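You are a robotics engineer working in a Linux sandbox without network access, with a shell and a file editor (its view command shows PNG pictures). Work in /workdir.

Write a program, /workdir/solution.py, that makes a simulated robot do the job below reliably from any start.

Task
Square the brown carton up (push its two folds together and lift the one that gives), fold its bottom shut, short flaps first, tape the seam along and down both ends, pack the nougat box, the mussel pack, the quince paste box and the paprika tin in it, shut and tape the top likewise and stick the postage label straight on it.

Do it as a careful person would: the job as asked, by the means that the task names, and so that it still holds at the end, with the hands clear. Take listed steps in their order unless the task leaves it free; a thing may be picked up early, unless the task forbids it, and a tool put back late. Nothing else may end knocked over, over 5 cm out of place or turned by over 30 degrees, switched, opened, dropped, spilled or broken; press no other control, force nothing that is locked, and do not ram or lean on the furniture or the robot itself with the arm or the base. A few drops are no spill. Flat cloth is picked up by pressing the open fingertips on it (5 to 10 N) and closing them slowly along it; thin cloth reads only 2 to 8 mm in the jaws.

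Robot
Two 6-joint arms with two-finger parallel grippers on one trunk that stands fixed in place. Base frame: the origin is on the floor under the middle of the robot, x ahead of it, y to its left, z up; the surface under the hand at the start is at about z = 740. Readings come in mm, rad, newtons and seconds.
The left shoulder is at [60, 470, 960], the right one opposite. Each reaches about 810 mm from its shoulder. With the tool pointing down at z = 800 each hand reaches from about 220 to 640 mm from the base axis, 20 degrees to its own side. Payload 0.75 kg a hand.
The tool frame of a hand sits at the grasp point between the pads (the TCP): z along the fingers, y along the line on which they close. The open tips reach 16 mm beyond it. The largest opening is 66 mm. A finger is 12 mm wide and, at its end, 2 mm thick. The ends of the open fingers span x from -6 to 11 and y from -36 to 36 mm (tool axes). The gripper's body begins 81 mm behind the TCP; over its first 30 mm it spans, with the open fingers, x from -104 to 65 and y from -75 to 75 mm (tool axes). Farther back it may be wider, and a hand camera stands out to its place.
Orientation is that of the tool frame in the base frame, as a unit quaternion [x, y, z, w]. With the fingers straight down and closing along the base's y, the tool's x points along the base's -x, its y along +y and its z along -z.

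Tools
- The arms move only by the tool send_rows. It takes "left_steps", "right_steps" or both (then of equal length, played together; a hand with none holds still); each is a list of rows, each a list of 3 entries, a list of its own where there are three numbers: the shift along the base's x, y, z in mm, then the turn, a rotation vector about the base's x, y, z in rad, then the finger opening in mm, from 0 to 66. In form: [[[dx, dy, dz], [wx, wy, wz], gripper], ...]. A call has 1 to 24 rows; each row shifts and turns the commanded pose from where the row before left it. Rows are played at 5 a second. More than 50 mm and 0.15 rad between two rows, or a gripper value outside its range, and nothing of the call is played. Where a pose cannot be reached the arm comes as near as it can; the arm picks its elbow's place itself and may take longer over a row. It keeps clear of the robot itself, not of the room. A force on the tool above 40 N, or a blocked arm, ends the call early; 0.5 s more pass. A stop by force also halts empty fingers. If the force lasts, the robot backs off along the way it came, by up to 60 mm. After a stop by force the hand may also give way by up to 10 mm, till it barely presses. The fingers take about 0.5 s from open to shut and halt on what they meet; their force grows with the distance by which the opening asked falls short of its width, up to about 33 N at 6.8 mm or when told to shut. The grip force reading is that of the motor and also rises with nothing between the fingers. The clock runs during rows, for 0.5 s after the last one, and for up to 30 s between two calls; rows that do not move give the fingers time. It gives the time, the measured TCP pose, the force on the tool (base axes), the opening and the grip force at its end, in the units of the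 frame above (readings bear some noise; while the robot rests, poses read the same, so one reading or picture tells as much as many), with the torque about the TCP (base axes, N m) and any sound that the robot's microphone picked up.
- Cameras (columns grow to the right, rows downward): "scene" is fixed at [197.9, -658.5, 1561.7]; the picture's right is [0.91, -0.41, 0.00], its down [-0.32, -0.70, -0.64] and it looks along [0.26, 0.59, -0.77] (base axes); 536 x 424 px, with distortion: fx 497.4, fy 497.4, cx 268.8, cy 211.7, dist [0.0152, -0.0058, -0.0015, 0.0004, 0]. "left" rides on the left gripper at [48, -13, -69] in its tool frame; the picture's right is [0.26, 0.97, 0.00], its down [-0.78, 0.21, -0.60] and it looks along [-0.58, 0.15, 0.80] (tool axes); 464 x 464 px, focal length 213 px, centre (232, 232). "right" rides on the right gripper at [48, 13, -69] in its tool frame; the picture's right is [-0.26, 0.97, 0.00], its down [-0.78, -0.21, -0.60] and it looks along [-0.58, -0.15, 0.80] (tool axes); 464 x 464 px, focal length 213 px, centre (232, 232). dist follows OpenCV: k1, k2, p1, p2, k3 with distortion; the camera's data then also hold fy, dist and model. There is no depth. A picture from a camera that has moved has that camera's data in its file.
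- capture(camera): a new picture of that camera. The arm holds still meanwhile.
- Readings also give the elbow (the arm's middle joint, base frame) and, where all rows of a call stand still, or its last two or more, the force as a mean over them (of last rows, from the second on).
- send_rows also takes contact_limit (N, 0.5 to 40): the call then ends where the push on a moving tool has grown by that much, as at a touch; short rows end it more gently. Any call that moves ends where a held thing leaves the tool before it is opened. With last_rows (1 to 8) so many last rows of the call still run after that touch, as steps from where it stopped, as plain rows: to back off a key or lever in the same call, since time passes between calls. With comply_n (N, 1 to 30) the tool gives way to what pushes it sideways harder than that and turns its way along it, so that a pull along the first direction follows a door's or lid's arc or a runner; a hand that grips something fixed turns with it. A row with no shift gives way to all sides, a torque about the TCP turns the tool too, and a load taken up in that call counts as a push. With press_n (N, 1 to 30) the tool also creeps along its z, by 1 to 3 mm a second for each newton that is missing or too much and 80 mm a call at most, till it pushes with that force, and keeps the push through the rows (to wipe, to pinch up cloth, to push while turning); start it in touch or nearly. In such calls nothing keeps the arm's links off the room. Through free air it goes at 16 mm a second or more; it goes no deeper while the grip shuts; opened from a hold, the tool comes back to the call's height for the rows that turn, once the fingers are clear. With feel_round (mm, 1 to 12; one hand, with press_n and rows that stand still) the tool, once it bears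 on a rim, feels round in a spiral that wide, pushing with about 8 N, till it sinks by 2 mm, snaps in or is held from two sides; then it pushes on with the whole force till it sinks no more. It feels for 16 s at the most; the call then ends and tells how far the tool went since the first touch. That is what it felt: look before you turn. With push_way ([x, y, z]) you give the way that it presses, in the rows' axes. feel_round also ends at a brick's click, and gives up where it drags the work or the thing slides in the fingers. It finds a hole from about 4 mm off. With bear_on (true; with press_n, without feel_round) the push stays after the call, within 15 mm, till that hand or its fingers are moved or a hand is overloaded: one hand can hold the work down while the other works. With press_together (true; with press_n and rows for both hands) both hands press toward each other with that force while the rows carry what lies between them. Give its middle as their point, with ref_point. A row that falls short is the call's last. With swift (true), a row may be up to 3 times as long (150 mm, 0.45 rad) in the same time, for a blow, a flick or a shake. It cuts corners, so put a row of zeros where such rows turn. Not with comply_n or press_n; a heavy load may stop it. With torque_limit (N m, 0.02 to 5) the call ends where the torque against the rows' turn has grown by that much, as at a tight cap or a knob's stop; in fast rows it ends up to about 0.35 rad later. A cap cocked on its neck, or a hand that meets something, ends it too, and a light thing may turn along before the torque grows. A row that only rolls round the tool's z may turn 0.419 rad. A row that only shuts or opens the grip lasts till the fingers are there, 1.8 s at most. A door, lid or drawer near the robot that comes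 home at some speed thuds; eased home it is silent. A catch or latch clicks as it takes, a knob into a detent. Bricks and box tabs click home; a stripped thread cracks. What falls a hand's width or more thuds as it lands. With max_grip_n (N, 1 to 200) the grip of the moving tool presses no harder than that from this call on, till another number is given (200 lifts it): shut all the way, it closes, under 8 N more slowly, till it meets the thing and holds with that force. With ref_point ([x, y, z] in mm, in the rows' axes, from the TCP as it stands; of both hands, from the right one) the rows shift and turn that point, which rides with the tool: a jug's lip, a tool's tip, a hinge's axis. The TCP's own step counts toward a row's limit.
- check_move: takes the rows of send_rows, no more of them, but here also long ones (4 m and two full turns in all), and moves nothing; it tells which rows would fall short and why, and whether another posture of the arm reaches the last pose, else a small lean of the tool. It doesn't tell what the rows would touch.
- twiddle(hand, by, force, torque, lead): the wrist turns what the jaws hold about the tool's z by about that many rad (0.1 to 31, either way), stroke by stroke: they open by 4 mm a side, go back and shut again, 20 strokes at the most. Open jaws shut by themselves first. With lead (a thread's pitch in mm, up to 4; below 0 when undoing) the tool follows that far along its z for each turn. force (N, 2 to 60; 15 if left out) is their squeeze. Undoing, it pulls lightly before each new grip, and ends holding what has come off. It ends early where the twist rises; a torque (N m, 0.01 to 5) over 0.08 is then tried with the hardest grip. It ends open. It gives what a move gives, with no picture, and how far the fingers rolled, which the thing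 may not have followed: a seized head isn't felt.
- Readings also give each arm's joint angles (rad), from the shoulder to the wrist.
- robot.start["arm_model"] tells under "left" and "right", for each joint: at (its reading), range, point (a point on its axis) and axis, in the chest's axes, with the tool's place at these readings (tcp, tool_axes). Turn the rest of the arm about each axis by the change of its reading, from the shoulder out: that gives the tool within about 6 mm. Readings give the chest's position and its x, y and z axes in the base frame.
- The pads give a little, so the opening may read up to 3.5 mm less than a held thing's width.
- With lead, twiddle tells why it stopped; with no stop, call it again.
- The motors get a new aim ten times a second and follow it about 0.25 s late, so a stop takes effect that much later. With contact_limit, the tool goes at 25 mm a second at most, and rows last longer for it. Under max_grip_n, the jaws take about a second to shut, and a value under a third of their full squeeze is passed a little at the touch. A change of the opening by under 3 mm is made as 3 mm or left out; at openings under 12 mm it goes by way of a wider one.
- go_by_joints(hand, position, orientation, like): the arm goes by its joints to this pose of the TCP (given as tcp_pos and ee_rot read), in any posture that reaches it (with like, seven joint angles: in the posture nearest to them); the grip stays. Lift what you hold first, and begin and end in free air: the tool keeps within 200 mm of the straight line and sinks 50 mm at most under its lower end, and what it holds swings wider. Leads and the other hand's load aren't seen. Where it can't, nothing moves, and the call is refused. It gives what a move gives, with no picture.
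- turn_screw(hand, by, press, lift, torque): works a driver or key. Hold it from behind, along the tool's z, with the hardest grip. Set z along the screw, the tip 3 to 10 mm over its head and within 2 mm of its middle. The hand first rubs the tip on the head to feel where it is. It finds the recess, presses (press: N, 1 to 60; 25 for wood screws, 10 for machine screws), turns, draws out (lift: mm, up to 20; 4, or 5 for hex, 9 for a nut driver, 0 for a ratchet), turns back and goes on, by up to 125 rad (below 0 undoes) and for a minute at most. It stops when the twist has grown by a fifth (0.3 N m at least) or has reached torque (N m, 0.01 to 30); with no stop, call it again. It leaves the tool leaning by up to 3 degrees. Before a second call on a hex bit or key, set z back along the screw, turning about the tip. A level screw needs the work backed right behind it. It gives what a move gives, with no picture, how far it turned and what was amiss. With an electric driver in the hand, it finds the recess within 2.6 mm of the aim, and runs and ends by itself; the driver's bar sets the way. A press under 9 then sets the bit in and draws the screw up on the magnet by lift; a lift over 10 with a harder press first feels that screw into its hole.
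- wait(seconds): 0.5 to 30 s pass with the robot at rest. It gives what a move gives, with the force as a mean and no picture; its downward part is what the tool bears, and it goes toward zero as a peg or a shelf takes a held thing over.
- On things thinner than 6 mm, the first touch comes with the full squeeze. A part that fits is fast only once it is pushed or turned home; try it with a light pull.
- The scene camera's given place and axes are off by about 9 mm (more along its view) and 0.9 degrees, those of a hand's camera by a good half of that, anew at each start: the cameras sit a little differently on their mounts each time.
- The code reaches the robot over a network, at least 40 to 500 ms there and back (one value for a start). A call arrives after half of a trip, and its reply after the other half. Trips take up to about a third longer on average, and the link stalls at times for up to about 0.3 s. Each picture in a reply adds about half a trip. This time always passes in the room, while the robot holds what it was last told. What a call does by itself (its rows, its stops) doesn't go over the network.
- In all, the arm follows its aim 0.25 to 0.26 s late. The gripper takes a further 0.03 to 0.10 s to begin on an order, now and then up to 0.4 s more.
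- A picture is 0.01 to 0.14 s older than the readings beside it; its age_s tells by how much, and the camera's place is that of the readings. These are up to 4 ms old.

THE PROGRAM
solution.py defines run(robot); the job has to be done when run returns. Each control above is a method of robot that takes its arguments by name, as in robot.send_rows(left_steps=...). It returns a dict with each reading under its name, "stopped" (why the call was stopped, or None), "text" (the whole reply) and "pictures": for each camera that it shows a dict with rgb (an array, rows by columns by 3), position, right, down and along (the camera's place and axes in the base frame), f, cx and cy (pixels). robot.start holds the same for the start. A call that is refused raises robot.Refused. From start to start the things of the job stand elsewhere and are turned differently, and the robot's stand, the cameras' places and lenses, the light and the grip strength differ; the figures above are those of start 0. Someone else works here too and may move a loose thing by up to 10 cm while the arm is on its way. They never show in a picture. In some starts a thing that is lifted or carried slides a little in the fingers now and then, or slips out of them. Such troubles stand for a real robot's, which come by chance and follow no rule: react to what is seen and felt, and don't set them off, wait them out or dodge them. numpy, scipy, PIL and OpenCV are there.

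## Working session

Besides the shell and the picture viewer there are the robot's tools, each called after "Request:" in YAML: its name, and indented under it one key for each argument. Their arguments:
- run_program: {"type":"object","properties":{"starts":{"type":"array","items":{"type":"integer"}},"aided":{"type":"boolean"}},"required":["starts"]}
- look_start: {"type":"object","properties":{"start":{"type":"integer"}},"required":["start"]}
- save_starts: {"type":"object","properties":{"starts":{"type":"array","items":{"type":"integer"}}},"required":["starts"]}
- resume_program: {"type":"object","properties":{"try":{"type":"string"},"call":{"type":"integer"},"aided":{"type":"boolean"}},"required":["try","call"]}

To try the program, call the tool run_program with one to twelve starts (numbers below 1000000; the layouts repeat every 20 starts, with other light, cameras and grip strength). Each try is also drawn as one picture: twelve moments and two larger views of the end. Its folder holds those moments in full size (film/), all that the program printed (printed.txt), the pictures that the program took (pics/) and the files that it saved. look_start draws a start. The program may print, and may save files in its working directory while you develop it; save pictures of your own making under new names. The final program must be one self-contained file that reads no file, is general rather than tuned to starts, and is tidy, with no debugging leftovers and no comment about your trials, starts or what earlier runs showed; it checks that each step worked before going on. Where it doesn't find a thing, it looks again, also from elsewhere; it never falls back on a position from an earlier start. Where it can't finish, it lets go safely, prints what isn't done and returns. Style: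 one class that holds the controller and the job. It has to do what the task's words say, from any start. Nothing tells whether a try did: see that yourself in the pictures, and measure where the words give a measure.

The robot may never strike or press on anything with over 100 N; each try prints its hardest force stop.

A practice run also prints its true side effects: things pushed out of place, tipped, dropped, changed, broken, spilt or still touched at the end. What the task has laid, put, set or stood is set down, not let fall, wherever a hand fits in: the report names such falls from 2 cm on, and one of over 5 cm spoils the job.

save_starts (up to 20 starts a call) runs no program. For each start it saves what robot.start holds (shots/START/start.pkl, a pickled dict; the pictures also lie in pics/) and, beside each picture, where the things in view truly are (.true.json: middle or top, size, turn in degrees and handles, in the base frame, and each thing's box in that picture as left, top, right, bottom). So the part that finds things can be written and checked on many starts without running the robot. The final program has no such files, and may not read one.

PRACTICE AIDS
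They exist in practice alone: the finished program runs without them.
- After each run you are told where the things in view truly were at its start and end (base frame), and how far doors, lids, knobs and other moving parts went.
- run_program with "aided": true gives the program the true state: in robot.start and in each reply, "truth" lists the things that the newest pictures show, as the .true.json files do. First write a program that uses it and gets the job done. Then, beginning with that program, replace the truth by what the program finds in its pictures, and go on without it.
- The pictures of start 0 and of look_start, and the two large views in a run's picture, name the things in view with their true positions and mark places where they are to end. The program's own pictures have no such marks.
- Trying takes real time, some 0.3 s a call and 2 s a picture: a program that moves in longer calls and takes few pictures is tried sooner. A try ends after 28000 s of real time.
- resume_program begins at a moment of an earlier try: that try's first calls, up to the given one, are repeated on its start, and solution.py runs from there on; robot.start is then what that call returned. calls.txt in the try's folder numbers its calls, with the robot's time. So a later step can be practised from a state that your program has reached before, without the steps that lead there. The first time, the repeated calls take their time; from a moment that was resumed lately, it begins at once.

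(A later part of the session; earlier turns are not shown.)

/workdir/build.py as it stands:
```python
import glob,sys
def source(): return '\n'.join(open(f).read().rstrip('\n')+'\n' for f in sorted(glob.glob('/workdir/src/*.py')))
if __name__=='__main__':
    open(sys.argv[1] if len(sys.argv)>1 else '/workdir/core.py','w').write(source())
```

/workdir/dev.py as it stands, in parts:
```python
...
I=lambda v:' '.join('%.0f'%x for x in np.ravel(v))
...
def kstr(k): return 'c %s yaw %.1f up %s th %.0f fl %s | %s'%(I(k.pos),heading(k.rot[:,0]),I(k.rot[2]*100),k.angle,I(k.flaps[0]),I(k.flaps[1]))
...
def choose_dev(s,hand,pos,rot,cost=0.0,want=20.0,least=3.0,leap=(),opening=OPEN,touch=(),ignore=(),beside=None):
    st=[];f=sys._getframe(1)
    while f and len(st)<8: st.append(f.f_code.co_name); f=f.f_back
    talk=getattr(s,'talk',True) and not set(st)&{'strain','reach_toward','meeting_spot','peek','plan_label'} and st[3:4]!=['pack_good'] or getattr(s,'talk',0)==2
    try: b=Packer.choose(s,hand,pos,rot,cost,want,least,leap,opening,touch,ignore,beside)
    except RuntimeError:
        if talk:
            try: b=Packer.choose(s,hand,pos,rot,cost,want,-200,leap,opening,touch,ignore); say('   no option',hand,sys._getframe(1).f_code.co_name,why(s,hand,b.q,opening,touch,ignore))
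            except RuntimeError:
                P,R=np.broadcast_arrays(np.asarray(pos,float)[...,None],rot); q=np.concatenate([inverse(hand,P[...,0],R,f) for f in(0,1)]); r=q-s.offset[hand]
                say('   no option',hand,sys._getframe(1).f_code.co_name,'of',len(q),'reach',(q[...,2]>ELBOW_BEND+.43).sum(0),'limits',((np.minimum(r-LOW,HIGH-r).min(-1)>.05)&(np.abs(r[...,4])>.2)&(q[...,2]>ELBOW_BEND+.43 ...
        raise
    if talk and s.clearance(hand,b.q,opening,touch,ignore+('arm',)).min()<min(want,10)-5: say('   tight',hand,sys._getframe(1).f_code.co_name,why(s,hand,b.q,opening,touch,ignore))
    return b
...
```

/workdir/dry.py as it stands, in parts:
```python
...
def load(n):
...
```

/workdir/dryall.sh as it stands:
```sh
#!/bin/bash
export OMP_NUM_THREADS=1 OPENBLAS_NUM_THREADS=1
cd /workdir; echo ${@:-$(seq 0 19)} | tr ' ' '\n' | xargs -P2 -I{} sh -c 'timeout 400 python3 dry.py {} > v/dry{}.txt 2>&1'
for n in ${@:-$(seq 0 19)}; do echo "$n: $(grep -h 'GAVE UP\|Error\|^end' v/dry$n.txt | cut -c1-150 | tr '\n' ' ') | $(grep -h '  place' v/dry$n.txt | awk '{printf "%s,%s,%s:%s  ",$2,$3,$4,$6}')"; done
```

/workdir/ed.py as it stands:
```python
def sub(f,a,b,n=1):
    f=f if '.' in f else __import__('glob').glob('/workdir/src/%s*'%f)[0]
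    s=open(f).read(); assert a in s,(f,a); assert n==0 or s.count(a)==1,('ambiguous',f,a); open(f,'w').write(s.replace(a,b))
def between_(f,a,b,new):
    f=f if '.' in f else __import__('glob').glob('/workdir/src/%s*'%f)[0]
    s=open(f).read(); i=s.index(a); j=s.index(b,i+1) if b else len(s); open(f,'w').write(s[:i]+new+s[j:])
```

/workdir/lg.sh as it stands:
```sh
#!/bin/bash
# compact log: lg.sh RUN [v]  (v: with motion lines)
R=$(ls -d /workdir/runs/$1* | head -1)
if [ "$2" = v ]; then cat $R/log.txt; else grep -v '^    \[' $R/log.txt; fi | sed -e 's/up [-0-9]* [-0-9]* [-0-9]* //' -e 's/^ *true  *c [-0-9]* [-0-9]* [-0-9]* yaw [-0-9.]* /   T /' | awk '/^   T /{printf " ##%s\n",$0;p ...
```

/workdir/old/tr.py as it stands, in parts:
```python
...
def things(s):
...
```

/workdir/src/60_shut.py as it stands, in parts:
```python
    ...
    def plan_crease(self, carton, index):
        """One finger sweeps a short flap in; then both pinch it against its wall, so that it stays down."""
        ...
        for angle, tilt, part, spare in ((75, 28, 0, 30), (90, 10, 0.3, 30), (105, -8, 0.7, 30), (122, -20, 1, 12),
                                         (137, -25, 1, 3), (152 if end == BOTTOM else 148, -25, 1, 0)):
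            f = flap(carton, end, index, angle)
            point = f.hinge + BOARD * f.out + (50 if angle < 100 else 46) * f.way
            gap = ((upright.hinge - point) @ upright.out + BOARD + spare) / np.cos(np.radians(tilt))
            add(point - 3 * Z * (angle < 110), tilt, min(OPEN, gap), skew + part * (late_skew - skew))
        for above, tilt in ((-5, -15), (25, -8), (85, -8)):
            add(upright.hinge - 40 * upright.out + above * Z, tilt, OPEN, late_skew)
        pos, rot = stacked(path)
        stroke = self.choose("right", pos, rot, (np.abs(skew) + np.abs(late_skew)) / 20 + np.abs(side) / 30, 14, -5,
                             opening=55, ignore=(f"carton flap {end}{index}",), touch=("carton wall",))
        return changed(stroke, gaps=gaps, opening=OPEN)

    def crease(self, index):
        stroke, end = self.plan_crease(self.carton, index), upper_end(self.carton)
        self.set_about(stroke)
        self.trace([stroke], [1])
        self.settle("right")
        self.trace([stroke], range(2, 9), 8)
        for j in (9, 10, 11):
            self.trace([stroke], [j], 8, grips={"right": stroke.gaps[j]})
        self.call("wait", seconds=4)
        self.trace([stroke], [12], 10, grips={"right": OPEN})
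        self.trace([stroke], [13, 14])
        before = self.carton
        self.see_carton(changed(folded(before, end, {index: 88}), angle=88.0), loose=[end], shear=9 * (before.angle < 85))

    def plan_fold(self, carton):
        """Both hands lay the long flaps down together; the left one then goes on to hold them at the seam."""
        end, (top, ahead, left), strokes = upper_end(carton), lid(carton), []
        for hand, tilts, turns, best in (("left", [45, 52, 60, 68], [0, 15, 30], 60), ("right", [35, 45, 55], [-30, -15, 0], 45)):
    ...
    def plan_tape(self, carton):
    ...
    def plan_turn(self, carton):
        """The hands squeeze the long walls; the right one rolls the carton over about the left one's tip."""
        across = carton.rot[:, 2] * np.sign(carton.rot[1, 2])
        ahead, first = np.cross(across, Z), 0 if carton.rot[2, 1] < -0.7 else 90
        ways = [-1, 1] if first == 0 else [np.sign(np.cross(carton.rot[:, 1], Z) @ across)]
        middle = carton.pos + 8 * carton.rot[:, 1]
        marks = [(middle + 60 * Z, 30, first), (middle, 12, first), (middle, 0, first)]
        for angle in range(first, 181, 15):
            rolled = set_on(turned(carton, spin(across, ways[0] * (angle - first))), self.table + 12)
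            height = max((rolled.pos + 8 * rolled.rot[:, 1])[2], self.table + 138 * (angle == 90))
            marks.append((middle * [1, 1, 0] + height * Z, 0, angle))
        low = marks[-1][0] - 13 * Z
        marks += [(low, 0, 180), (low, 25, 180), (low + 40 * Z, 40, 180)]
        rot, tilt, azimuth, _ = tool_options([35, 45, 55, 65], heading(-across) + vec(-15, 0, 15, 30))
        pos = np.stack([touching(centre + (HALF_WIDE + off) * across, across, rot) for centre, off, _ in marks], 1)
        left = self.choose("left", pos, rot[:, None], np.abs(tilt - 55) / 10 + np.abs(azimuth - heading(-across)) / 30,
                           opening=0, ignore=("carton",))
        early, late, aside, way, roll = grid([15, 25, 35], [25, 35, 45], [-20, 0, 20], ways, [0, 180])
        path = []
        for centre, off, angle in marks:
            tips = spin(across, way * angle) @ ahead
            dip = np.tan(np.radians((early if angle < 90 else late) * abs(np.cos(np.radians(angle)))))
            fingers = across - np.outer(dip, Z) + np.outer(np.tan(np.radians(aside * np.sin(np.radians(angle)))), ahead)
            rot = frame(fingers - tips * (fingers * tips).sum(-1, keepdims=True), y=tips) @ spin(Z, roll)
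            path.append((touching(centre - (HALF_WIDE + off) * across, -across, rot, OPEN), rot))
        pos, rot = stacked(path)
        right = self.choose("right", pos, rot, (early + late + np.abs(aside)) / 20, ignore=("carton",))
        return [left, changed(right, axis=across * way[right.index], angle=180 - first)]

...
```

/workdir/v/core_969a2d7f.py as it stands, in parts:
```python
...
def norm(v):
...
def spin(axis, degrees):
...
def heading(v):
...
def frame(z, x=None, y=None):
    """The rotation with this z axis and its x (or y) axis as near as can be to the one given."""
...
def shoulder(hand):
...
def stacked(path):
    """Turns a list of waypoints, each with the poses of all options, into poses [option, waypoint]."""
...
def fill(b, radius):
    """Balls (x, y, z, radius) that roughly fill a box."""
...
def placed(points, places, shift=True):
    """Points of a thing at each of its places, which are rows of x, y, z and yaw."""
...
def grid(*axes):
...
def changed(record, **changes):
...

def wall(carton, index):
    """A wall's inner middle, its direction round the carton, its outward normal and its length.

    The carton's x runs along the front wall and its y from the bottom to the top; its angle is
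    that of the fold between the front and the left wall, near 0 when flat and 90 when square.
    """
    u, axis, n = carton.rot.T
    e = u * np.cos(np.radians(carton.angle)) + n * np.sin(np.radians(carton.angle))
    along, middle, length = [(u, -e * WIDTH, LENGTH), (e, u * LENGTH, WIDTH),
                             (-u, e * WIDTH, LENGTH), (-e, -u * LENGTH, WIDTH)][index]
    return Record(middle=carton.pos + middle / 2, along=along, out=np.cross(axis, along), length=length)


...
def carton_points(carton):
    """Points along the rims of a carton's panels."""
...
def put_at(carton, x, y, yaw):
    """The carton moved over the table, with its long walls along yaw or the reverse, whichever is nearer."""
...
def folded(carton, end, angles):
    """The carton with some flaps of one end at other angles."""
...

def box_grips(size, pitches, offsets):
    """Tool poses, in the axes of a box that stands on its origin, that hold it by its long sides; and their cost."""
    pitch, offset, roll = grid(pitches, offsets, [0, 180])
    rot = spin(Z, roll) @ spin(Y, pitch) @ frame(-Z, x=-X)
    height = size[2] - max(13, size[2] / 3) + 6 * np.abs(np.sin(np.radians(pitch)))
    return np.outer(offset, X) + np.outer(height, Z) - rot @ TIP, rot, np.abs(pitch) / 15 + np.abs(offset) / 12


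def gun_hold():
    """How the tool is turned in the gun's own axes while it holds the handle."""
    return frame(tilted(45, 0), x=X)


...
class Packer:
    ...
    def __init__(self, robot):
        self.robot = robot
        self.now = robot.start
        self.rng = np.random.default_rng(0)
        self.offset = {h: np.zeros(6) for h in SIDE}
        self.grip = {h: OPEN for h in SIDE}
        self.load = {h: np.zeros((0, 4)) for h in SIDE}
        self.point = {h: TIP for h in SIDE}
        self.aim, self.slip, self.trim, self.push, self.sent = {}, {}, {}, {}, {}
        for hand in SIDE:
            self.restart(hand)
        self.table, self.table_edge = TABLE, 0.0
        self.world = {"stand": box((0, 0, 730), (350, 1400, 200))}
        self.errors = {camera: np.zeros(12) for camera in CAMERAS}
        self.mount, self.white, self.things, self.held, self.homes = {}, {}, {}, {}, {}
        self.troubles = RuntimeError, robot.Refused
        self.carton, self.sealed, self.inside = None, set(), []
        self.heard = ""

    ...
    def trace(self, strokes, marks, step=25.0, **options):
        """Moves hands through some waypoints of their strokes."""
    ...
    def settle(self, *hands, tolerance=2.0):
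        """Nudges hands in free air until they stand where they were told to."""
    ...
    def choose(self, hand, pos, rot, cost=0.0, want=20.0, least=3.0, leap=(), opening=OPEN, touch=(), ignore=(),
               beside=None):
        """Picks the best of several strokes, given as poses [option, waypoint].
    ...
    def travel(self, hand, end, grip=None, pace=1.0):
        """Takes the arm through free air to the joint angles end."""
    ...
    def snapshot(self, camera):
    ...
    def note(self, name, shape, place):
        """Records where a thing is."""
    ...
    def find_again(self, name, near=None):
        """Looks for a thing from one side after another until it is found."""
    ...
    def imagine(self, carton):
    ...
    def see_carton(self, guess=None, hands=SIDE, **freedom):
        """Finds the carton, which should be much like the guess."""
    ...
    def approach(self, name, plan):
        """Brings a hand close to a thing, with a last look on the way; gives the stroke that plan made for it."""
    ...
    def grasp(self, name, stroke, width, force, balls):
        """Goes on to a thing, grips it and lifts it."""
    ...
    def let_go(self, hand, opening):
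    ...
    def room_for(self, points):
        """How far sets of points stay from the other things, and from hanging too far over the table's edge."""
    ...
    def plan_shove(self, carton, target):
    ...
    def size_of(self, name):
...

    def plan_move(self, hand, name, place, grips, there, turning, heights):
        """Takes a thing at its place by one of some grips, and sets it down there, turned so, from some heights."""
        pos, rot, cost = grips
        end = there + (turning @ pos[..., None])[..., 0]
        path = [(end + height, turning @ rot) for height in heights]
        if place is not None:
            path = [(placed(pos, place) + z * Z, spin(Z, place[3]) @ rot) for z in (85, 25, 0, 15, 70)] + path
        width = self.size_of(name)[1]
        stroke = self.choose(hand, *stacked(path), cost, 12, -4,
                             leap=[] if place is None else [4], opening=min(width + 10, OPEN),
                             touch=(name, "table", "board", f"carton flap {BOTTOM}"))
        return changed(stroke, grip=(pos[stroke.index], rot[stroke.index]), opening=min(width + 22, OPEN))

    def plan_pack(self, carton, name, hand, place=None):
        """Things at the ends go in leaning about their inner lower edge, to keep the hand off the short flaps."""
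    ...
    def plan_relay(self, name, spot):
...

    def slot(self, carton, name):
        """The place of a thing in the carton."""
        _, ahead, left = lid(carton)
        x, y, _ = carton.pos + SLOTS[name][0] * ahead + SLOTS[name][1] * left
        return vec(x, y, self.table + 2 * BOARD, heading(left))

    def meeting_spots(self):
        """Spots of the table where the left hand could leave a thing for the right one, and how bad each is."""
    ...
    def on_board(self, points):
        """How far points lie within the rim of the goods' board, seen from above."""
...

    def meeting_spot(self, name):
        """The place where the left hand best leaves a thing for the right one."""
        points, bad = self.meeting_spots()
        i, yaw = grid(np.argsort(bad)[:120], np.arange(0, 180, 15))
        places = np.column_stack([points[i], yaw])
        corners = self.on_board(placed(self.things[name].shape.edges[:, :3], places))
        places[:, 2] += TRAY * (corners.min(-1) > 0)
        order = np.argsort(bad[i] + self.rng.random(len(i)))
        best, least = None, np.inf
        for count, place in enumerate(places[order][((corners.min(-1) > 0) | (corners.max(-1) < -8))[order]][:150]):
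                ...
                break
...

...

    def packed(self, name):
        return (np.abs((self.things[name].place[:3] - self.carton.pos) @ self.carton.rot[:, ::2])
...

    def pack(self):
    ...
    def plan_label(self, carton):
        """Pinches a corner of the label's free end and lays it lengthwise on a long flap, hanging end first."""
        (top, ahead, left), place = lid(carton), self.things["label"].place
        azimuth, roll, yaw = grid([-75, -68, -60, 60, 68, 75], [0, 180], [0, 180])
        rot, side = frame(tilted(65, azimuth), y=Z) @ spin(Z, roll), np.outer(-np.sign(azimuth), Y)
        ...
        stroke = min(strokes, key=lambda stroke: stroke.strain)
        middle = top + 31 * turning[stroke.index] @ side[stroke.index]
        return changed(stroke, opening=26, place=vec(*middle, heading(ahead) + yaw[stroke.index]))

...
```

View /workdir/v/a.png

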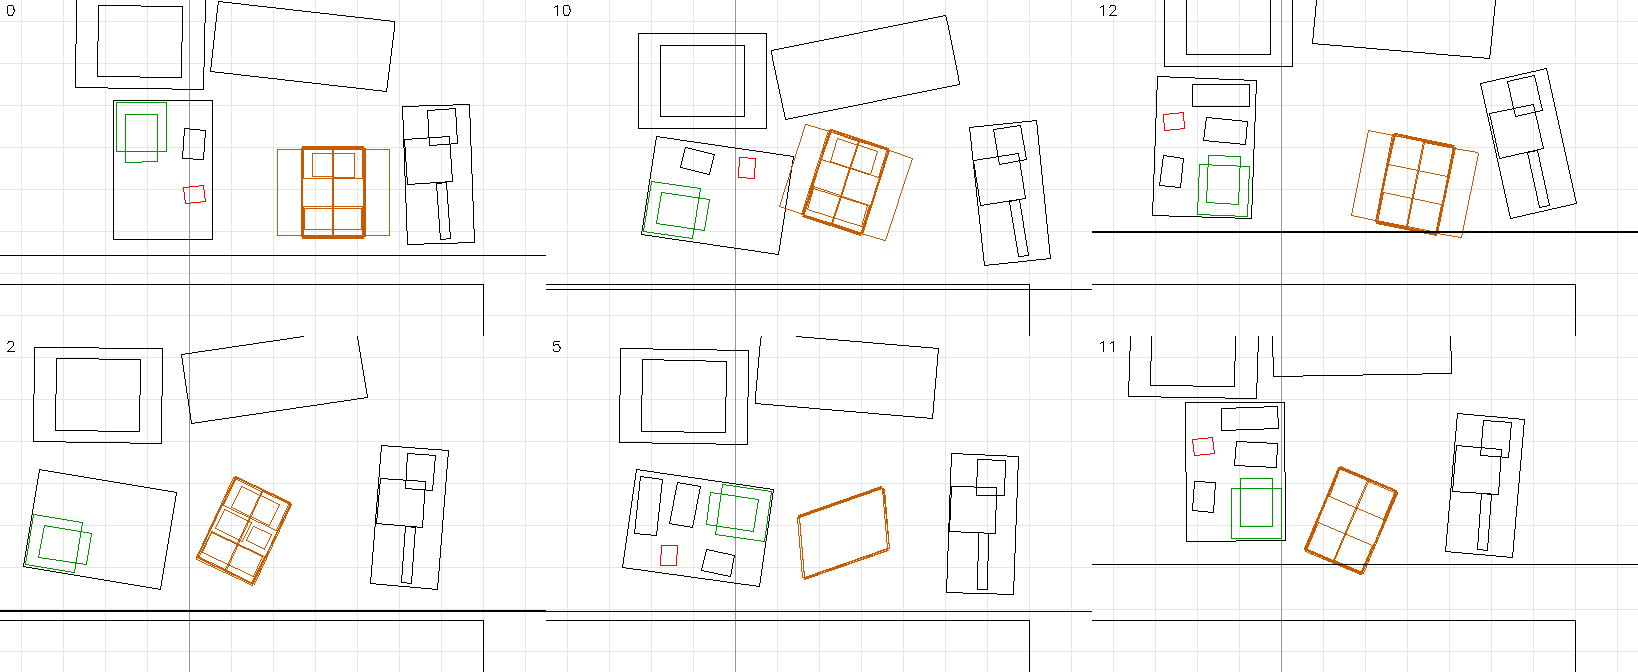

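```bash
cd /workdir && export OMP_NUM_THREADS=1 OPENBLAS_NUM_THREADS=1 && cat > q.py <<'E'
import sys; sys.argv=sys.argv[:1]
exec(open('/workdir/dry.py').read())
for n,name in ((0,'quince paste box'),(10,'quince paste box'),(12,'nougat box')):
    d=load(n); d.talk=2; print('==',n,d.things[name].place,kstr(d.carton))
    pts,bad=d.meeting_spots(); i=np.argsort(bad)[[0,30,100]]; print(pts[i],bad[i])
    for yaw in (0,90):
        pl=vec(*pts[i[0]],yaw)
        for f in (lambda:d.plan_relay(name,pl),lambda:d.plan_pack(d.carton,name,'right',pl),lambda:d.plan_pack(d.carton,name,'right')):
            try: print(' ok %.1f'%f().strain)
            except RuntimeError: pass
for n in range(20):
    m=pickle.load(open('v/map%d.pkl'%n,'rb')); print(n,' | '.join('%s %s r%.0f'%(k[:3],I(t.place[[0,1,3]]),norm((t.place[:3]-shoulder('left'))[:2])) for k,t in m['things'].items() if k!='gun'))
E
python3 q.py
```

```text
== 0 [507.6 -11.4 745.   -4.1] c 393 -342 787 yaw 179.9 up 0 100 -0 th 90 fl 90 90 90 90 | -52 0 -52 0
[[287.4 -95.  737. ]
 [332.4 130.  737. ]
 [302.4  10.  737. ]] [ 0.15  6.6  10.28]
   no option left plan_move paprika tin -11 @2 (51 -13 -84); stand -7 @8 (51 -13 -84)
   tight right plan_move carton with mussel pack 3 @8 (6 33 6); carton flap 12 4 @8 (51 13 -84)
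 ok 4.1
   tight right plan_move carton with mussel pack 3 @3 (6 33 6); carton flap 12 4 @3 (51 13 -84)
 ok 3.4
   no option left plan_move paprika tin -9 @2 (-78 0 -120); feeder 10 @2 (16 -42 -40)
   tight right plan_move carton with mussel pack 3 @8 (6 33 6); carton flap 12 4 @8 (51 13 -84)
 ok 4.3
   tight right plan_move carton with mussel pack 3 @3 (6 33 6); carton flap 12 4 @3 (51 13 -84)
 ok 3.4
== 10 [468.2   91.   745.7   76.58] c 417 -262 788 yaw 162.2 up -0 100 -0 th 90 fl 90 90 90 90 | -52 0 -52 0
[[300.  -20.  737.7]
 [345.  -50.  737.7]
 [390.   25.  737.7]] [ 1.31  6.6  13.15]
 ok 1.5
   tight right plan_move carton with mussel pack 3 @8 (-6 33 6); carton flap 12 4 @8 (51 13 -84)
 ok 4.1
   tight right plan_move carton with mussel pack 3 @3 (6 -33 6); carton with nougat box 5 @3 (4 31 15)
 ok 4.0
 ok 1.5
   tight right plan_move carton with mussel pack 3 @8 (-6 33 6); carton flap 12 4 @8 (51 13 -84)
 ok 4.4
   tight right plan_move carton with mussel pack 3 @3 (6 -33 6); carton with nougat box 5 @3 (4 31 15)
 ok 4.0
== 12 [623.6 144.  747.1  90. ] c 412 -318 789 yaw 168.6 up 0 100 0 th 90 fl 90 90 90 90 | -52 0 -52 0
[[ 374.   -50.   739.1]
 [ 434.   -20.   739.1]
 [ 434.  -110.   739.1]] [0.   2.73 9.47]
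   no option left plan_move of 56 reach [ 0  0  0  0  0 24 24 24 24] limits [ 0  0  0  0  0 24 24 24 24]
 ok 5.4
 ok 4.4
   no option left plan_move of 56 reach [ 0  0  0  0  0 24 24 24 24] limits [ 0  0  0  0  0 24 24 24 24]
 ok 5.2
 ok 4.4
0 nou 322 99 92 r455 | mus 408 113 87 r498 | qui 508 -11 -4 r657 | pap 387 -12 96 r582 | lab 523 114 0 r584
1 nou 348 156 93 r426 | mus 433 172 87 r477 | qui 533 48 -3 r634 | pap 413 47 96 r551 | lab 548 172 0 r571
2 nou 335 95 -7 r465 | mus 334 182 167 r398 | qui 475 260 77 r465 | pap 455 141 176 r514 | lab 353 296 81 r341
3 nou 388 155 93 r455 | mus 472 172 88 r509 | qui 575 48 177 r665 | pap 454 47 95 r579 | lab 588 174 1 r605
4 nou 282 217 93 r336 | mus 367 234 89 r387 | qui 470 111 -3 r545 | pap 349 109 97 r463 | lab 482 237 1 r482
5 nou 446 208 174 r467 | mus 449 121 169 r523 | qui 311 41 78 r497 | pap 328 159 -1 r411 | lab 433 7 262 r594
6 nou 574 205 87 r578 | mus 488 197 82 r507 | qui 398 330 -9 r366 | pap 518 320 90 r482 | lab 372 207 175 r408
7 nou 430 270 12 r421 | mus 459 189 7 r489 | qui 353 68 96 r497 | pap 332 187 15 r393 | lab 480 75 280 r577
8 nou 345 218 90 r381 | mus 432 229 84 r443 | qui 526 99 173 r595 | pap 405 105 93 r502 | lab 546 223 357 r545
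9 nou 429 101 -11 r522 | mus 433 187 -16 r469 | qui 577 257 73 r559 | pap 551 139 173 r592 | lab 459 299 77 r434
10 nou 333 -75 -7 r610 | mus 331 11 -12 r533 | qui 468 91 77 r557 | pap 451 -27 176 r632 | lab 348 125 81 r449
11 nou 654 75 92 r713 | mus 569 60 88 r654 | qui 468 185 177 r498 | pap 588 185 97 r600 | lab 454 60 180 r569
12 nou 624 144 90 r651 | mus 539 132 85 r586 | qui 442 261 -6 r436 | pap 562 256 95 r546 | lab 423 137 178 r493
13 nou 287 136 95 r404 | mus 371 155 90 r443 | qui 477 34 -2 r603 | pap 357 29 99 r532 | lab 486 161 3 r527
14 nou 499 395 174 r445 | mus 502 309 -11 r470 | qui 364 227 78 r389 | pap 380 346 178 r344 | lab 486 195 262 r507
15 nou 387 238 91 r401 | mus 473 252 86 r467 | qui 571 125 175 r617 | pap 450 127 95 r519 | lab 588 250 -1 r572
16 nou 580 7 89 r696 | mus 495 -4 84 r643 | qui 400 125 174 r484 | pap 520 120 94 r578 | lab 379 1 177 r567
17 nou 350 182 90 r408 | mus 435 195 86 r465 | qui 531 68 -5 r620 | pap 411 71 93 r532 | lab 550 192 -2 r563
18 nou 428 234 3 r437 | mus 445 149 -2 r501 | qui 322 46 87 r498 | pap 319 167 8 r399 | lab 448 34 272 r584
19 nou 485 202 3 r503 | mus 501 118 -3 r564 | qui 377 17 86 r553 | pap 375 137 186 r459 | lab 502 3 271 r643
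```

```bash
cd /workdir && export OMP_NUM_THREADS=1 OPENBLAS_NUM_THREADS=1 && cat > q.py <<'E'
import sys; sys.argv=sys.argv[:1]
exec(open('/workdir/dry.py').read())
d=load(5); d.talk=2; end=BOTTOM
for pl in ((350,-190,-15),(330,-180,-15),(380,-220,-20),(330,-210,-10)):
    k=put_at(d.carton,*pl); down=folded(changed(k,angle=90.),end,{LEFT:88,RIGHT:88}); d.imagine(down); print(pl,d.room_for(carton_points(k)))
    for f in (lambda:[d.plan_tape(down)],lambda:d.plan_fold(down),lambda:[d.plan_crease(folded(down,end,{i:0}),i) for i in (RIGHT,LEFT)],lambda:d.plan_turn(folded(down,end,dict.fromkeys(range(4),90)))):
        try: print('  ok',['%.1f'%s.strain for s in f()])
        except RuntimeError: pass
d=load(2); d.talk=2; print(d.things['label'].place)
try: d.plan_label(put_at(d.carton,350,-100,-10))
except RuntimeError: pass
E
python3 q.py
```

```text
(350, -190, -15) 35.34902305994436
  ok ['0.0']
  ok ['0.4', '0.0']
  ok ['0.5', '0.5']
   no option left plan_turn feeder -13 @17 (-11 -7 -15); label -2 @17 (-13 -9 -27)
(330, -180, -15) 16.81104431358054
  ok ['0.0']
  ok ['0.0', '0.0']
  ok ['0.5', '0.5']
   no option left plan_turn feeder -4 @17 (-0 -7 -15); label 19 @17 (-0 -9 -27)
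(380, -220, -20) 54.53252302328431
  ok ['0.0']
  ok ['2.0', '0.0']
  ok ['0.5', '0.5']
   no option left plan_turn feeder -9 @17 (16 -12 -40); label -6 @17 (51 -13 -84)
(330, -210, -10) 20.416720214083824
  ok ['0.0']
  ok ['0.0', '0.0']
  ok ['0.5', '0.5']
  ok ['8.4', '3.0']
[353.   296.   824.5   80.75]
   no option left plan_label stand -20 @1 (14 -64 -91); feeder 3 @2 (11 -17 -15)
   no option right plan_label of 48 reach [ 0  0  0  0  0 24 24 24 24 24 24 24 24 24] limits [ 0  0  0  0  0 24 24 24 24 24 22 22 24 24]
```

```bash
cd /workdir && export OMP_NUM_THREADS=1 OPENBLAS_NUM_THREADS=1 && ./lg.sh 090 v | tail -62 | cut -c1-200
```

```text
    [635] lay_tape:1955 r 171 -62 959 e -2 -2 -5 F 2 -10 -4 gap 22.4
    [636] lay_tape:1956 l 366 -74 852 e 3 3 -3 F -2 1 4 gap 0.0
    [637] lay_tape:1957 l 374 -50 912 e 0 1 -3 F 9 -11 -6 gap 0.0
  [638] ! heard snap
    [638] lay_tape:1958 r 161 -60 1066 e -2 0 -8 F 1 1 -10 gap 22.4
    [642] put_back:1424 r 416 -492 787 e -3 -0 -2 F -5 1 3 gap 21.7
    [646] put_back:1426 r 422 -491 769 e 2 0 3 F -6 2 6 gap 21.7
    [647] let_go:1412 r 422 -491 769 e 2 0 3 F 0 -0 -2 gap 59.8
    [648] put_back:1429 r 399 -494 868 e -0 -2 -1 F 0 -2 -8 gap 59.8
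   [653] fit 0.40 c 387 -162 791 yaw 156.9 th 90 fl 90 90 90 90 | 90 90 90 90 (lrs, 0 s) ##   T th 91 fl 90 90 90 90 | 90 90 90 90  err -1 -0 1 -0.1
   tape cover [1. 1. 1. 1.]
== sticking the label on t 1188
  place 349 -109 -0 strain 1.8 now 387 -162 -23 strain inf (1 s)
CK shove 349 -109 call 659 t 1190
   [667] fit 0.36 c 387 -161 791 yaw 156.9 th 90 fl 90 90 90 90 | 90 90 90 90 (lrs, 0 s) ##   T th 91 fl 90 90 90 90 | 90 90 90 90  err -1 0 1 -0.1
    [668] shove:1617 l 421 -65 812 e -0 -1 2 F -7 9 5 gap 0.0 | r 346 -259 811 e 1 -1 -0 F -4 -3 6
    [670] shove:1619 l 416 -76 809 e 0 1 -2 F -7 12 6 gap 0.0 | r 351 -245 811 e -0 -1 0 F -5 -4 4
    [671] shove:1620 l 416 -77 808 e 1 1 -2 F 2 14 4 gap 0.0 | r 352 -245 810 e 1 -1 -1 F -10 -16 5
    [672] shove:1621 l 349 -20 807 e 1 -0 -4 F 9 1 -9 gap 0.0 | r 350 -200 810 e 1 -1 -0 F -8 -15 5
    [673] shove:1623 l 347 -19 808 e -1 1 -3 F 7 -7 -8 gap 0.0 | r 349 -200 809 e 0 -1 -1 F -2 -6 3
    [674] shove:1624 l 348 19 867 e -0 0 -4 F 7 -8 -7 gap 0.0 | r 348 -237 870 e -1 0 -1 F 8 3 -6
   [680] fit 0.34 c 359 -110 791 yaw -179.7 th 90 fl 90 90 90 90 | 90 90 90 90 (lrs, 0 s) ##   T th 91 fl 90 90 90 90 | 90 90 90 90  err -49 -0 1 0.8
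CK lay_label  call 681 t 1228
   [683] spot label moved 0.4 e 0.70 c 0.47 373 207 824 175 err -0 1 0 -0.4 tilt 0
    [684] approach:1376 l 438 270 830 e -1 2 -1 F 1 2 4 gap 26.2
    [688] grasp:1396 l 424 238 830 e -1 -1 -1 F 12 -0 -8 gap 26.2
    [690] grasp:1400 l 425 238 838 e -0 -1 7 F 2 -0 1 gap 0.0
    [691] grasp:1407 l 440 239 841 e -0 1 -0 F -15 1 5 gap 0.0
    [692] grasp:1408 l 455 238 961 e 0 1 0 F 1 -0 -7 gap 0.0
    [694] lay_label:2271 l 410 -43 856 e 2 -1 5 F -14 11 8 gap 0.0
    [695] let_go:1412 l 410 -43 857 e 2 -1 5 F -6 4 1 gap 11.9
    [696] lay_label:2273 l 421 -9 852 e -0 1 -2 F 13 -11 -8 gap 11.9
    [697] lay_label:2274 l 433 19 909 e 1 0 -2 F 13 -10 -5 gap 11.9
   [702] fit 0.42 c 409 -110 791 yaw -179.7 th 90 fl 90 90 90 90 | 90 90 90 90 (lrs, 0 s) ##   T th 91 fl 90 90 90 90 | 90 90 90 90  err -1 0 1 0.6
   [707] spot label moved 4.4 e 0.80 c 0.48 360 -76 842 179 err -0 0 1 0.2 tilt 0
CK smooth  call 708 t 1267
    [710] smooth:2292 r 358 -82 878 e -2 1 -1 F 2 1 3 gap 0.0
    [711] smooth:2293 r 357 -83 856 e -3 -0 -2 F 2 -0 10 gap 0.0
    [712] smooth:2294 r 310 -84 856 e 1 -2 -2 F 8 9 -2 gap 0.0
    [713] smooth:2295 r 309 -81 878 e -0 1 -1 F 0 -0 -7 gap 0.0
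    [714] smooth:2292 r 358 -82 878 e -1 1 -1 F -8 -7 0 gap 0.0
    [715] smooth:2293 r 358 -84 857 e -2 -1 -2 F 3 1 12 gap 0.0
    [716] smooth:2294 r 405 -83 857 e -5 1 -2 F -11 -6 4 gap 0.0
    [717] smooth:2295 r 409 -85 879 e -0 -1 0 F -1 1 -6 gap 0.0
    [718] smooth:2292 r 360 -57 879 e -0 -1 -0 F 10 9 -2 gap 0.0
    [719] smooth:2293 r 358 -57 857 e -2 -1 -2 F -0 -2 8 gap 0.0
    [720] smooth:2294 r 311 -58 856 e 1 -3 -2 F 9 8 -1 gap 0.0
    [721] smooth:2295 r 308 -55 878 e -2 0 -1 F -0 -1 -7 gap 0.0
    [722] smooth:2292 r 358 -56 879 e -2 -0 0 F -8 -8 0 gap 0.0
    [723] smooth:2293 r 358 -58 857 e -3 -2 -2 F 3 2 10 gap 0.0
    [724] smooth:2294 r 405 -58 857 e -5 -1 -2 F -10 -7 4 gap 0.0
    [725] smooth:2295 r 410 -58 880 e -0 -1 1 F -0 -1 -5 gap 0.0
    [726] smooth:2292 r 360 -110 880 e 1 -0 1 F 10 7 -2 gap 0.0
    [727] smooth:2293 r 358 -113 856 e -1 -3 -3 F 3 -0 10 gap 0.0
    [728] smooth:2294 r 306 -110 855 e -3 -2 -4 F 8 8 -3 gap 0.0
    [729] smooth:2295 r 307 -108 879 e -2 0 -0 F 0 -1 -7 gap 0.0
    [730] smooth:2292 r 360 -113 878 e 1 -3 -1 F -8 -6 -1 gap 0.0
    [731] smooth:2293 r 359 -115 856 e -0 -5 -3 F -2 -2 6 gap 0.0
    [732] smooth:2294 r 404 -111 856 e -5 1 -3 F -13 -7 4 gap 0.0
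    [733] smooth:2295 r 409 -112 879 e -0 -1 0 F -2 -0 -6 gap 0.0
    [734] smooth:2296 r 359 -83 930 e -1 -1 1 F 3 3 -5 gap 0.0
end t 1308 calls 737
```

```bash
cd /workdir && export OMP_NUM_THREADS=1 OPENBLAS_NUM_THREADS=1 && python3 - <<'E'
from ed import *
between_('15','def box_grips','def gun_hold','''def box_grips(size, pitches, offsets, rolls=(0,), skews=(0,)):
    """Tool poses, in the axes of a box that stands on its origin, that take it by its long sides; and their cost.

    Fingers that come rolled or skewed turn the box as they shut: held is the pose that is likely afterward.
    """
    pitch, offset, roll, skew, flip = grid(pitches, offsets, rolls, skews, [0, 180])
    slope = np.radians(np.abs(roll))
    height = np.minimum(size[2] - max(13, size[2] / 3) + 6 * np.abs(np.sin(np.radians(pitch))),
                        size[2] - 7 - (size[1] / 2 + 8) * np.tan(slope))
    tips = np.outer(offset, X) + np.outer(height, Z)
    rot, held = (spin(Z, flip + part * skew) @ spin(X, part * roll) @ spin(Y, pitch) @ frame(-Z, x=-X) for part in (1, 0.4))
    cost = np.abs(pitch) / 15 + np.abs(offset) / 12 + np.abs(roll) / 5 + np.abs(skew) / 6
    return picked(Record(pos=tips - rot @ TIP, rot=rot, held_pos=tips - held @ TIP, held_rot=held, cost=cost),
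                  height > OPEN / 2 * np.sin(slope))


''')
sub('15','''def wall(carton''','''def picked(record, which):
    """Some of the entries of a record of arrays."""
    return Record(**{key: values[which] for key, values in vars(record).items()})


def wall(carton''')
between_('70','    def plan_move','    def slot','''    def plan_move(self, hand, name, place, grips, there=None, turning=None, heights=()):
        """Takes a thing at its place by one of some grips, and sets it down there, turned so, from some heights."""
        path = [(there + (turning @ grips.held_pos[..., None])[..., 0] + height, turning @ grips.held_rot) for height in heights]
        if place is not None:
            path = [(placed(grips.pos, place) + z * Z, spin(Z, place[3]) @ grips.rot) for z in (85, 25, 0, 15, 70)] + path
        width = self.size_of(name)[1]
        stroke = self.choose(hand, *stacked(path), grips.cost, 12, -4, leap=[4] * (len(path) > 5),
                             opening=min(width + 10, OPEN), touch=(name, "table", "board", f"carton flap {BOTTOM}"))
        return changed(stroke, grip=picked(grips, stroke.index), opening=min(width + 22, OPEN))

    def plan_pack(self, carton, name, hand, place=None):
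        """Things at the ends go in leaning about their inner lower edge, to keep the hand off the short flaps."""
        (_, ahead, left), size, way = lid(carton), self.size_of(name), np.sign(SLOTS[name][0])
        grips = box_grips(size, [-16, -8, 0, 8, 16], [-16, -8, 0, 8, 16])
        i, lean, yaw = grid(np.arange(len(grips.pos)), [12, 16, 20, 24] if way else [0], [0, 180])
        leaning, half = spin(left, -way * lean), way * size[1] / 2 * ahead
        return self.plan_move(hand, name, place, changed(picked(grips, i), cost=grips.cost[i] + lean / 8),
                              self.slot(carton, name)[:3] - half + leaning @ half,
                              leaning @ spin(Z, heading(left) + yaw),
                              [z * Z - way * inward * ahead for z, inward in ((195, 8), (110, 8), (30, 4), (0, 0))])

    def plan_relay(self, hand, name, spot=None, grips=None):
        """Takes a thing however it can be reached, to set it down at a spot."""
        size, place = self.size_of(name), self.things[name].place
        grips = grips or box_grips(size, np.arange(-48, 49, 12), vec(-0.2, 0, 0.2) * size[0], np.arange(-20, 21, 10), [-16, 0, 16])
        if spot is None:
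            return self.plan_move(hand, name, place, grips)
        i, yaw = grid(np.arange(len(grips.pos)), [0, 180])
        return self.plan_move(hand, name, place, picked(grips, i), spot[:3], spin(Z, spot[3] + yaw), np.outer([70, 35, 12, -3], Z))

''')
between_('70','    def meeting_spot(self','    def packed','''    def meeting_spot(self, name, taking):
        """The place where a hand that is taking a thing best leaves it for the right one to pack."""
        (points, bad), edges = self.meeting_spots(), self.things[name].shape.edges[:, :3]
        i, yaw = grid(np.argsort(bad)[:200], np.arange(0, 180, 15))
        places = np.column_stack([points[i], yaw])
        within = self.on_board(placed(edges, places))
        places[:, 2] += TRAY * (within.min(-1) > 0)
        good = ((within.min(-1) > 0) | (within.max(-1) < -8)) & (self.room_for(placed(edges, places) + 20 * Z) > 17)
        best, least = None, np.inf
        for count, place in enumerate(places[good][np.argsort((bad[i] + 2 * self.rng.random(len(i)))[good])][:200]):
            if count > 25 and least < np.inf:
                break
            with suppress(RuntimeError):
                strain = (self.plan_relay(taking.hand, name, place, picked(taking.grip, None)).strain
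                          + self.plan_pack(self.carton, name, "right", place).strain)
                if strain < least:
                    best, least = place, strain
        if best is None:
            raise RuntimeError(f"there is no spot to pass the {name} on")
        return best

    def move_good(self, name, plan, place):
        stroke, size = self.approach(name, plan), self.size_of(name)
        hand, grip = stroke.hand, stroke.grip
        self.grasp(name, stroke, size[1], 15, fill(box((size[2] / 2 * Z - grip.held_pos) @ grip.held_rot, size, grip.held_rot.T), 12))
        self.travel(hand, stroke.q[5], pace=0.8)
        for j, step in ((6, 20), (7, 12)):
            self.trace([stroke], [j], step)
            self.settle(hand)
        self.trace([stroke], [8], 6)
        self.let_go(hand, min(size[1] + 10, OPEN))
        self.note(name, self.things[name].shape, place)
        self.trace([stroke], [7, 6, 5], 15)
        if self.spot(name, [self.snapshot(hand)]) is None:
            self.find_again(name)

    def easiest(self, plan):
        """The stroke of the hand that can best carry out a plan, or None."""
        strokes = []
        for hand in SIDE:
            with suppress(RuntimeError):
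                strokes.append(plan(hand))
        return min(strokes, key=lambda stroke: stroke.strain, default=None)

    def pack_good(self, name):
        """Takes a thing to the carton, or to where the hand that reaches into the carton can take it."""
        def plan(hand):
            return self.plan_pack(self.carton, name, hand, self.things[name].place)

        packing = self.easiest(plan)
        if packing and (packing.strain < 12 or name in self.passed):
            self.move_good(name, lambda: plan(packing.hand), self.slot(self.carton, name))
            self.see_carton(loose=[TOP], hands=[packing.hand])
            return
        others = [other for other in GOODS if other not in self.inside + self.passed + [name]]
        others.sort(key=lambda other: norm(self.things[other].place[:2] - self.things[name].place[:2]))
        for thing in [name] + others:
            taking = self.easiest(lambda hand: self.plan_relay(hand, thing))
            if taking:
                spot = self.meeting_spot(thing, taking)
                self.move_good(thing, lambda: self.plan_relay(taking.hand, thing, spot), spot)
                self.passed.append(thing)
                return
        raise RuntimeError(f"no hand can take the {name}")

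''')
sub('20','self.carton, self.sealed, self.inside = None, set(), []','self.carton, self.sealed, self.passed, self.inside = None, set(), [], []')
sub('80','''grid([-75, -68, -60, 60, 68, 75], [0, 180], [0, 180])''','''grid([-75, -65, -55, -45, 45, 55, 65, 75], [0, 180], [0, 180])''')
between_('80','''        pos, rot = stacked(path)
        strokes = []''','''        middle = top''','''        stroke = self.easiest(lambda hand: self.choose(hand, *stacked(path), (75 - np.abs(azimuth)) / 10, 8, -5, leap=[4],
                                                       opening=20, ignore=("label",), touch=("carton",)))
        if not stroke:
            raise RuntimeError("no hand can take the label to the carton")
''')
sub('60','''marks += [(low, 0, 180), (low, 25, 180), (low + 40 * Z, 40, 180)]''','''marks += [(low, 0, 180), (low + 8 * Z, 14, 180), (low + 60 * Z, 40, 180)]''')
sub('35','''        before = self.carton
        try:
            step(*arguments)
        except self.troubles as trouble:
            print(f"{step.__name__}: {trouble}")
''','''        before, readings = self.carton, self.now
        try:
            step(*arguments)
        except self.troubles as trouble:
            print(f"{step.__name__}: {trouble}")
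            if self.now is readings:
                return
''')
sub('dev.py',"'peek','plan_label'}","'peek','easiest'}")
E
timeout 580 ./dryall.sh 0 2 3 5 10 11 12 16 19 6
```

```text
0: GAVE UP there is no spot to pass the nougat box on @ meeting_spot:2198 < pack_good:2239 < pack:2263 end t 533 calls 273 cpu 44  | 419,-284,-61:3.5  382,-253,-68:0.7  368,-186,-22:7.8  349,-176,-16:4.6  369,-339,-0:8.9  
2: end t 1087 calls 528 cpu 60  | 460,-206,-80:1.1  449,-223,-76:0.2  356,-167,-11:3.6  346,-97,-21:2.9  419,-286,-8:7.8  386,-126,-26:1.2  365,-151,1:6.3  
3: GAVE UP there is no spot to pass the nougat box on @ meeting_spot:2198 < pack_good:2239 < pack:2263 end t 492 calls 244 cpu 41  | 458,-227,-80:1.9  418,-236,-83:0.2  415,-144,-28:17.4  429,-152,-25:5.1  410,-305,-2:8.1  
5: GAVE UP there is no spot to pass the nougat box on @ meeting_spot:2198 < pack_good:2239 < pack:2263 end t 531 calls 259 cpu 49  | 433,-292,-37:6.5  396,-252,-80:0.2  339,-244,-16:8.4  331,-184,-16:4.5  423,-322,-14:9.8  
10: end t 1104 calls 545 cpu 50  | 337,-345,-88:11.7  308,-289,-87:0.2  333,-213,-8:4.6  313,-225,-4:6.3  431,-349,-22:18.9  370,-239,-27:10.5  420,-258,-26:7.4  
11: GAVE UP there is no spot to pass the nougat box on @ meeting_spot:2198 < pack_good:2239 < pack:2263 end t 572 calls 288 cpu 42  | 407,-206,-85:13.9  429,-205,-89:0.2  411,-165,-23:22.1  410,-130,-7:3.9  412,-297,-4:16.8  
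12: end t 1107 calls 563 cpu 48  | 495,-213,-68:1.0  422,-190,-70:0.8  410,-187,-24:11.0  413,-119,-25:4.3  407,-283,-2:7.8  412,-154,-25:3.1  405,-157,13:2.7  
16: GAVE UP there is no spot to pass the quince paste box on @ meeting_spot:2198 < pack_good:2239 < pack:2263 end t 665 calls 339 cpu 44  | 419,-304,-68:4.6  433,-235,-76:0.4  375,-212,-11:12.4  383,-178,-6:4.9  400,-364,2:19.5  
19: GAVE UP the carton cannot be moved there @ reach_toward:1555 < shove:1633 < bring:1537 < stick_label:2333 end t 967 calls 482 cpu 52  | 420,-316,-82:5.6  402,-253,-82:0.2  337,-191,-11:5.0  320,-191,-6:4.6  356,-341,-5:8.6  395,-220,-21:5.0  329,-200,7:3.7  
6: end t 1128 calls 563 cpu 59  | 496,-159,-82:1.2  433,-140,-88:0.7  377,-182,-16:5.2  372,-85,-12:2.9  408,-277,-9:7.8  394,-175,-26:1.2  354,-113,6:1.6  
```

```bash
cd /workdir && export OMP_NUM_THREADS=1 OPENBLAS_NUM_THREADS=1 && python3 - <<'E'
from ed import *
sub('70','def plan_relay(self, hand, name, spot=None, grips=None):','def plan_relay(self, hand, name, spot=None):')
sub('70','grips = grips or box_grips(','grips = box_grips(')
sub('70','''    def meeting_spot(self, name, taking):
        """The place where a hand that is taking a thing best leaves it for the right one to pack."""''','''    def meeting_spot(self, hand, name):
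        """The place where a hand best leaves a thing for the right one to pack."""''')
sub('70','''                strain = (self.plan_relay(taking.hand, name, place, picked(taking.grip, None)).strain
                          + self.plan_pack(self.carton, name, "right", place).strain)
''','''                strain = self.plan_pack(self.carton, name, "right", place).strain + self.plan_relay(hand, name, place).strain
''')
sub('70','self.meeting_spot(thing, taking)','self.meeting_spot(taking.hand, thing)')
E
timeout 580 ./dryall.sh 0 3 5 11 16 ; cat > q.py <<'E'
import sys; sys.argv=sys.argv[:1]
exec(open('/workdir/dry.py').read())
d=load(19); d.talk=2; print(d.things['label'].place,kstr(d.carton))
for f in (lambda:d.plan_label(d.carton),lambda:d.plan_shove(d.carton,put_at(d.carton,329,-200,7)),lambda:d.plan_shove(d.carton,d.carton)):
    try: f(); print('ok')
    except RuntimeError: pass
E
python3 q.py
```

```text
0: end t 1074 calls 546 cpu 66  | 419,-284,-61:3.5  382,-253,-68:0.7  368,-186,-22:7.8  349,-176,-16:4.6  369,-339,-0:8.9  397,-204,-23:3.5  373,-184,-19:1.9  
3: end t 1059 calls 533 cpu 62  | 458,-227,-80:1.9  418,-236,-83:0.2  415,-144,-28:17.4  429,-152,-25:5.1  410,-305,-2:8.1  417,-148,-24:2.7  415,-119,-16:1.6  
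5: GAVE UP the carton cannot be moved there @ reach_toward:1555 < shove:1633 < bring:1537 < stick_label:2332 end t 987 calls 484 cpu 66  | 433,-292,-37:6.5  396,-252,-80:0.2  339,-244,-16:8.4  331,-184,-16:4.5  423,-322,-14:9.8  394,-203,-21:5.6  337,-181,-3:8.1  
11: GAVE UP there is no spot to pass the nougat box on @ meeting_spot:2197 < pack_good:2238 < pack:2262 end t 573 calls 288 cpu 58  | 407,-206,-85:13.9  429,-205,-89:0.2  411,-165,-23:22.1  410,-130,-7:3.9  412,-297,-4:16.8  
16: GAVE UP the carton cannot be moved there @ reach_toward:1555 < shove:1633 < bring:1537 < stick_label:2332 end t 1058 calls 531 cpu 67  | 419,-304,-68:4.6  433,-235,-76:0.4  375,-212,-11:12.4  383,-178,-6:4.9  400,-364,2:19.5  396,-197,-21:3.3  387,-284,-15:2.0  
[502.4    3.   820.8  270.58] c 395 -220 788 yaw 158.7 up 0 100 0 th 90 fl 90 90 90 90 | 90 90 90 90
   no option left <lambda> of 64 reach [32 32 32 32 32 16 16 16 16 16 16 16 16 16] limits [28 28 28 28 28 10  6  8 10 12 14 16 16 16]
   no option right <lambda> of 64 reach [ 0  0  0  0  0 40 44 44 44 40 40 40 36 32] limits [ 0  0  0  0  0 34 36 36 36 36 36 36 34 32]
   no option left plan_shove feeder -1 @1 (-16 -12 -40); label 7 @2 (-24 -64 -91)
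   no option left plan_shove feeder -4 @5 (-16 -12 -40); label 7 @2 (-24 -64 -91)
```

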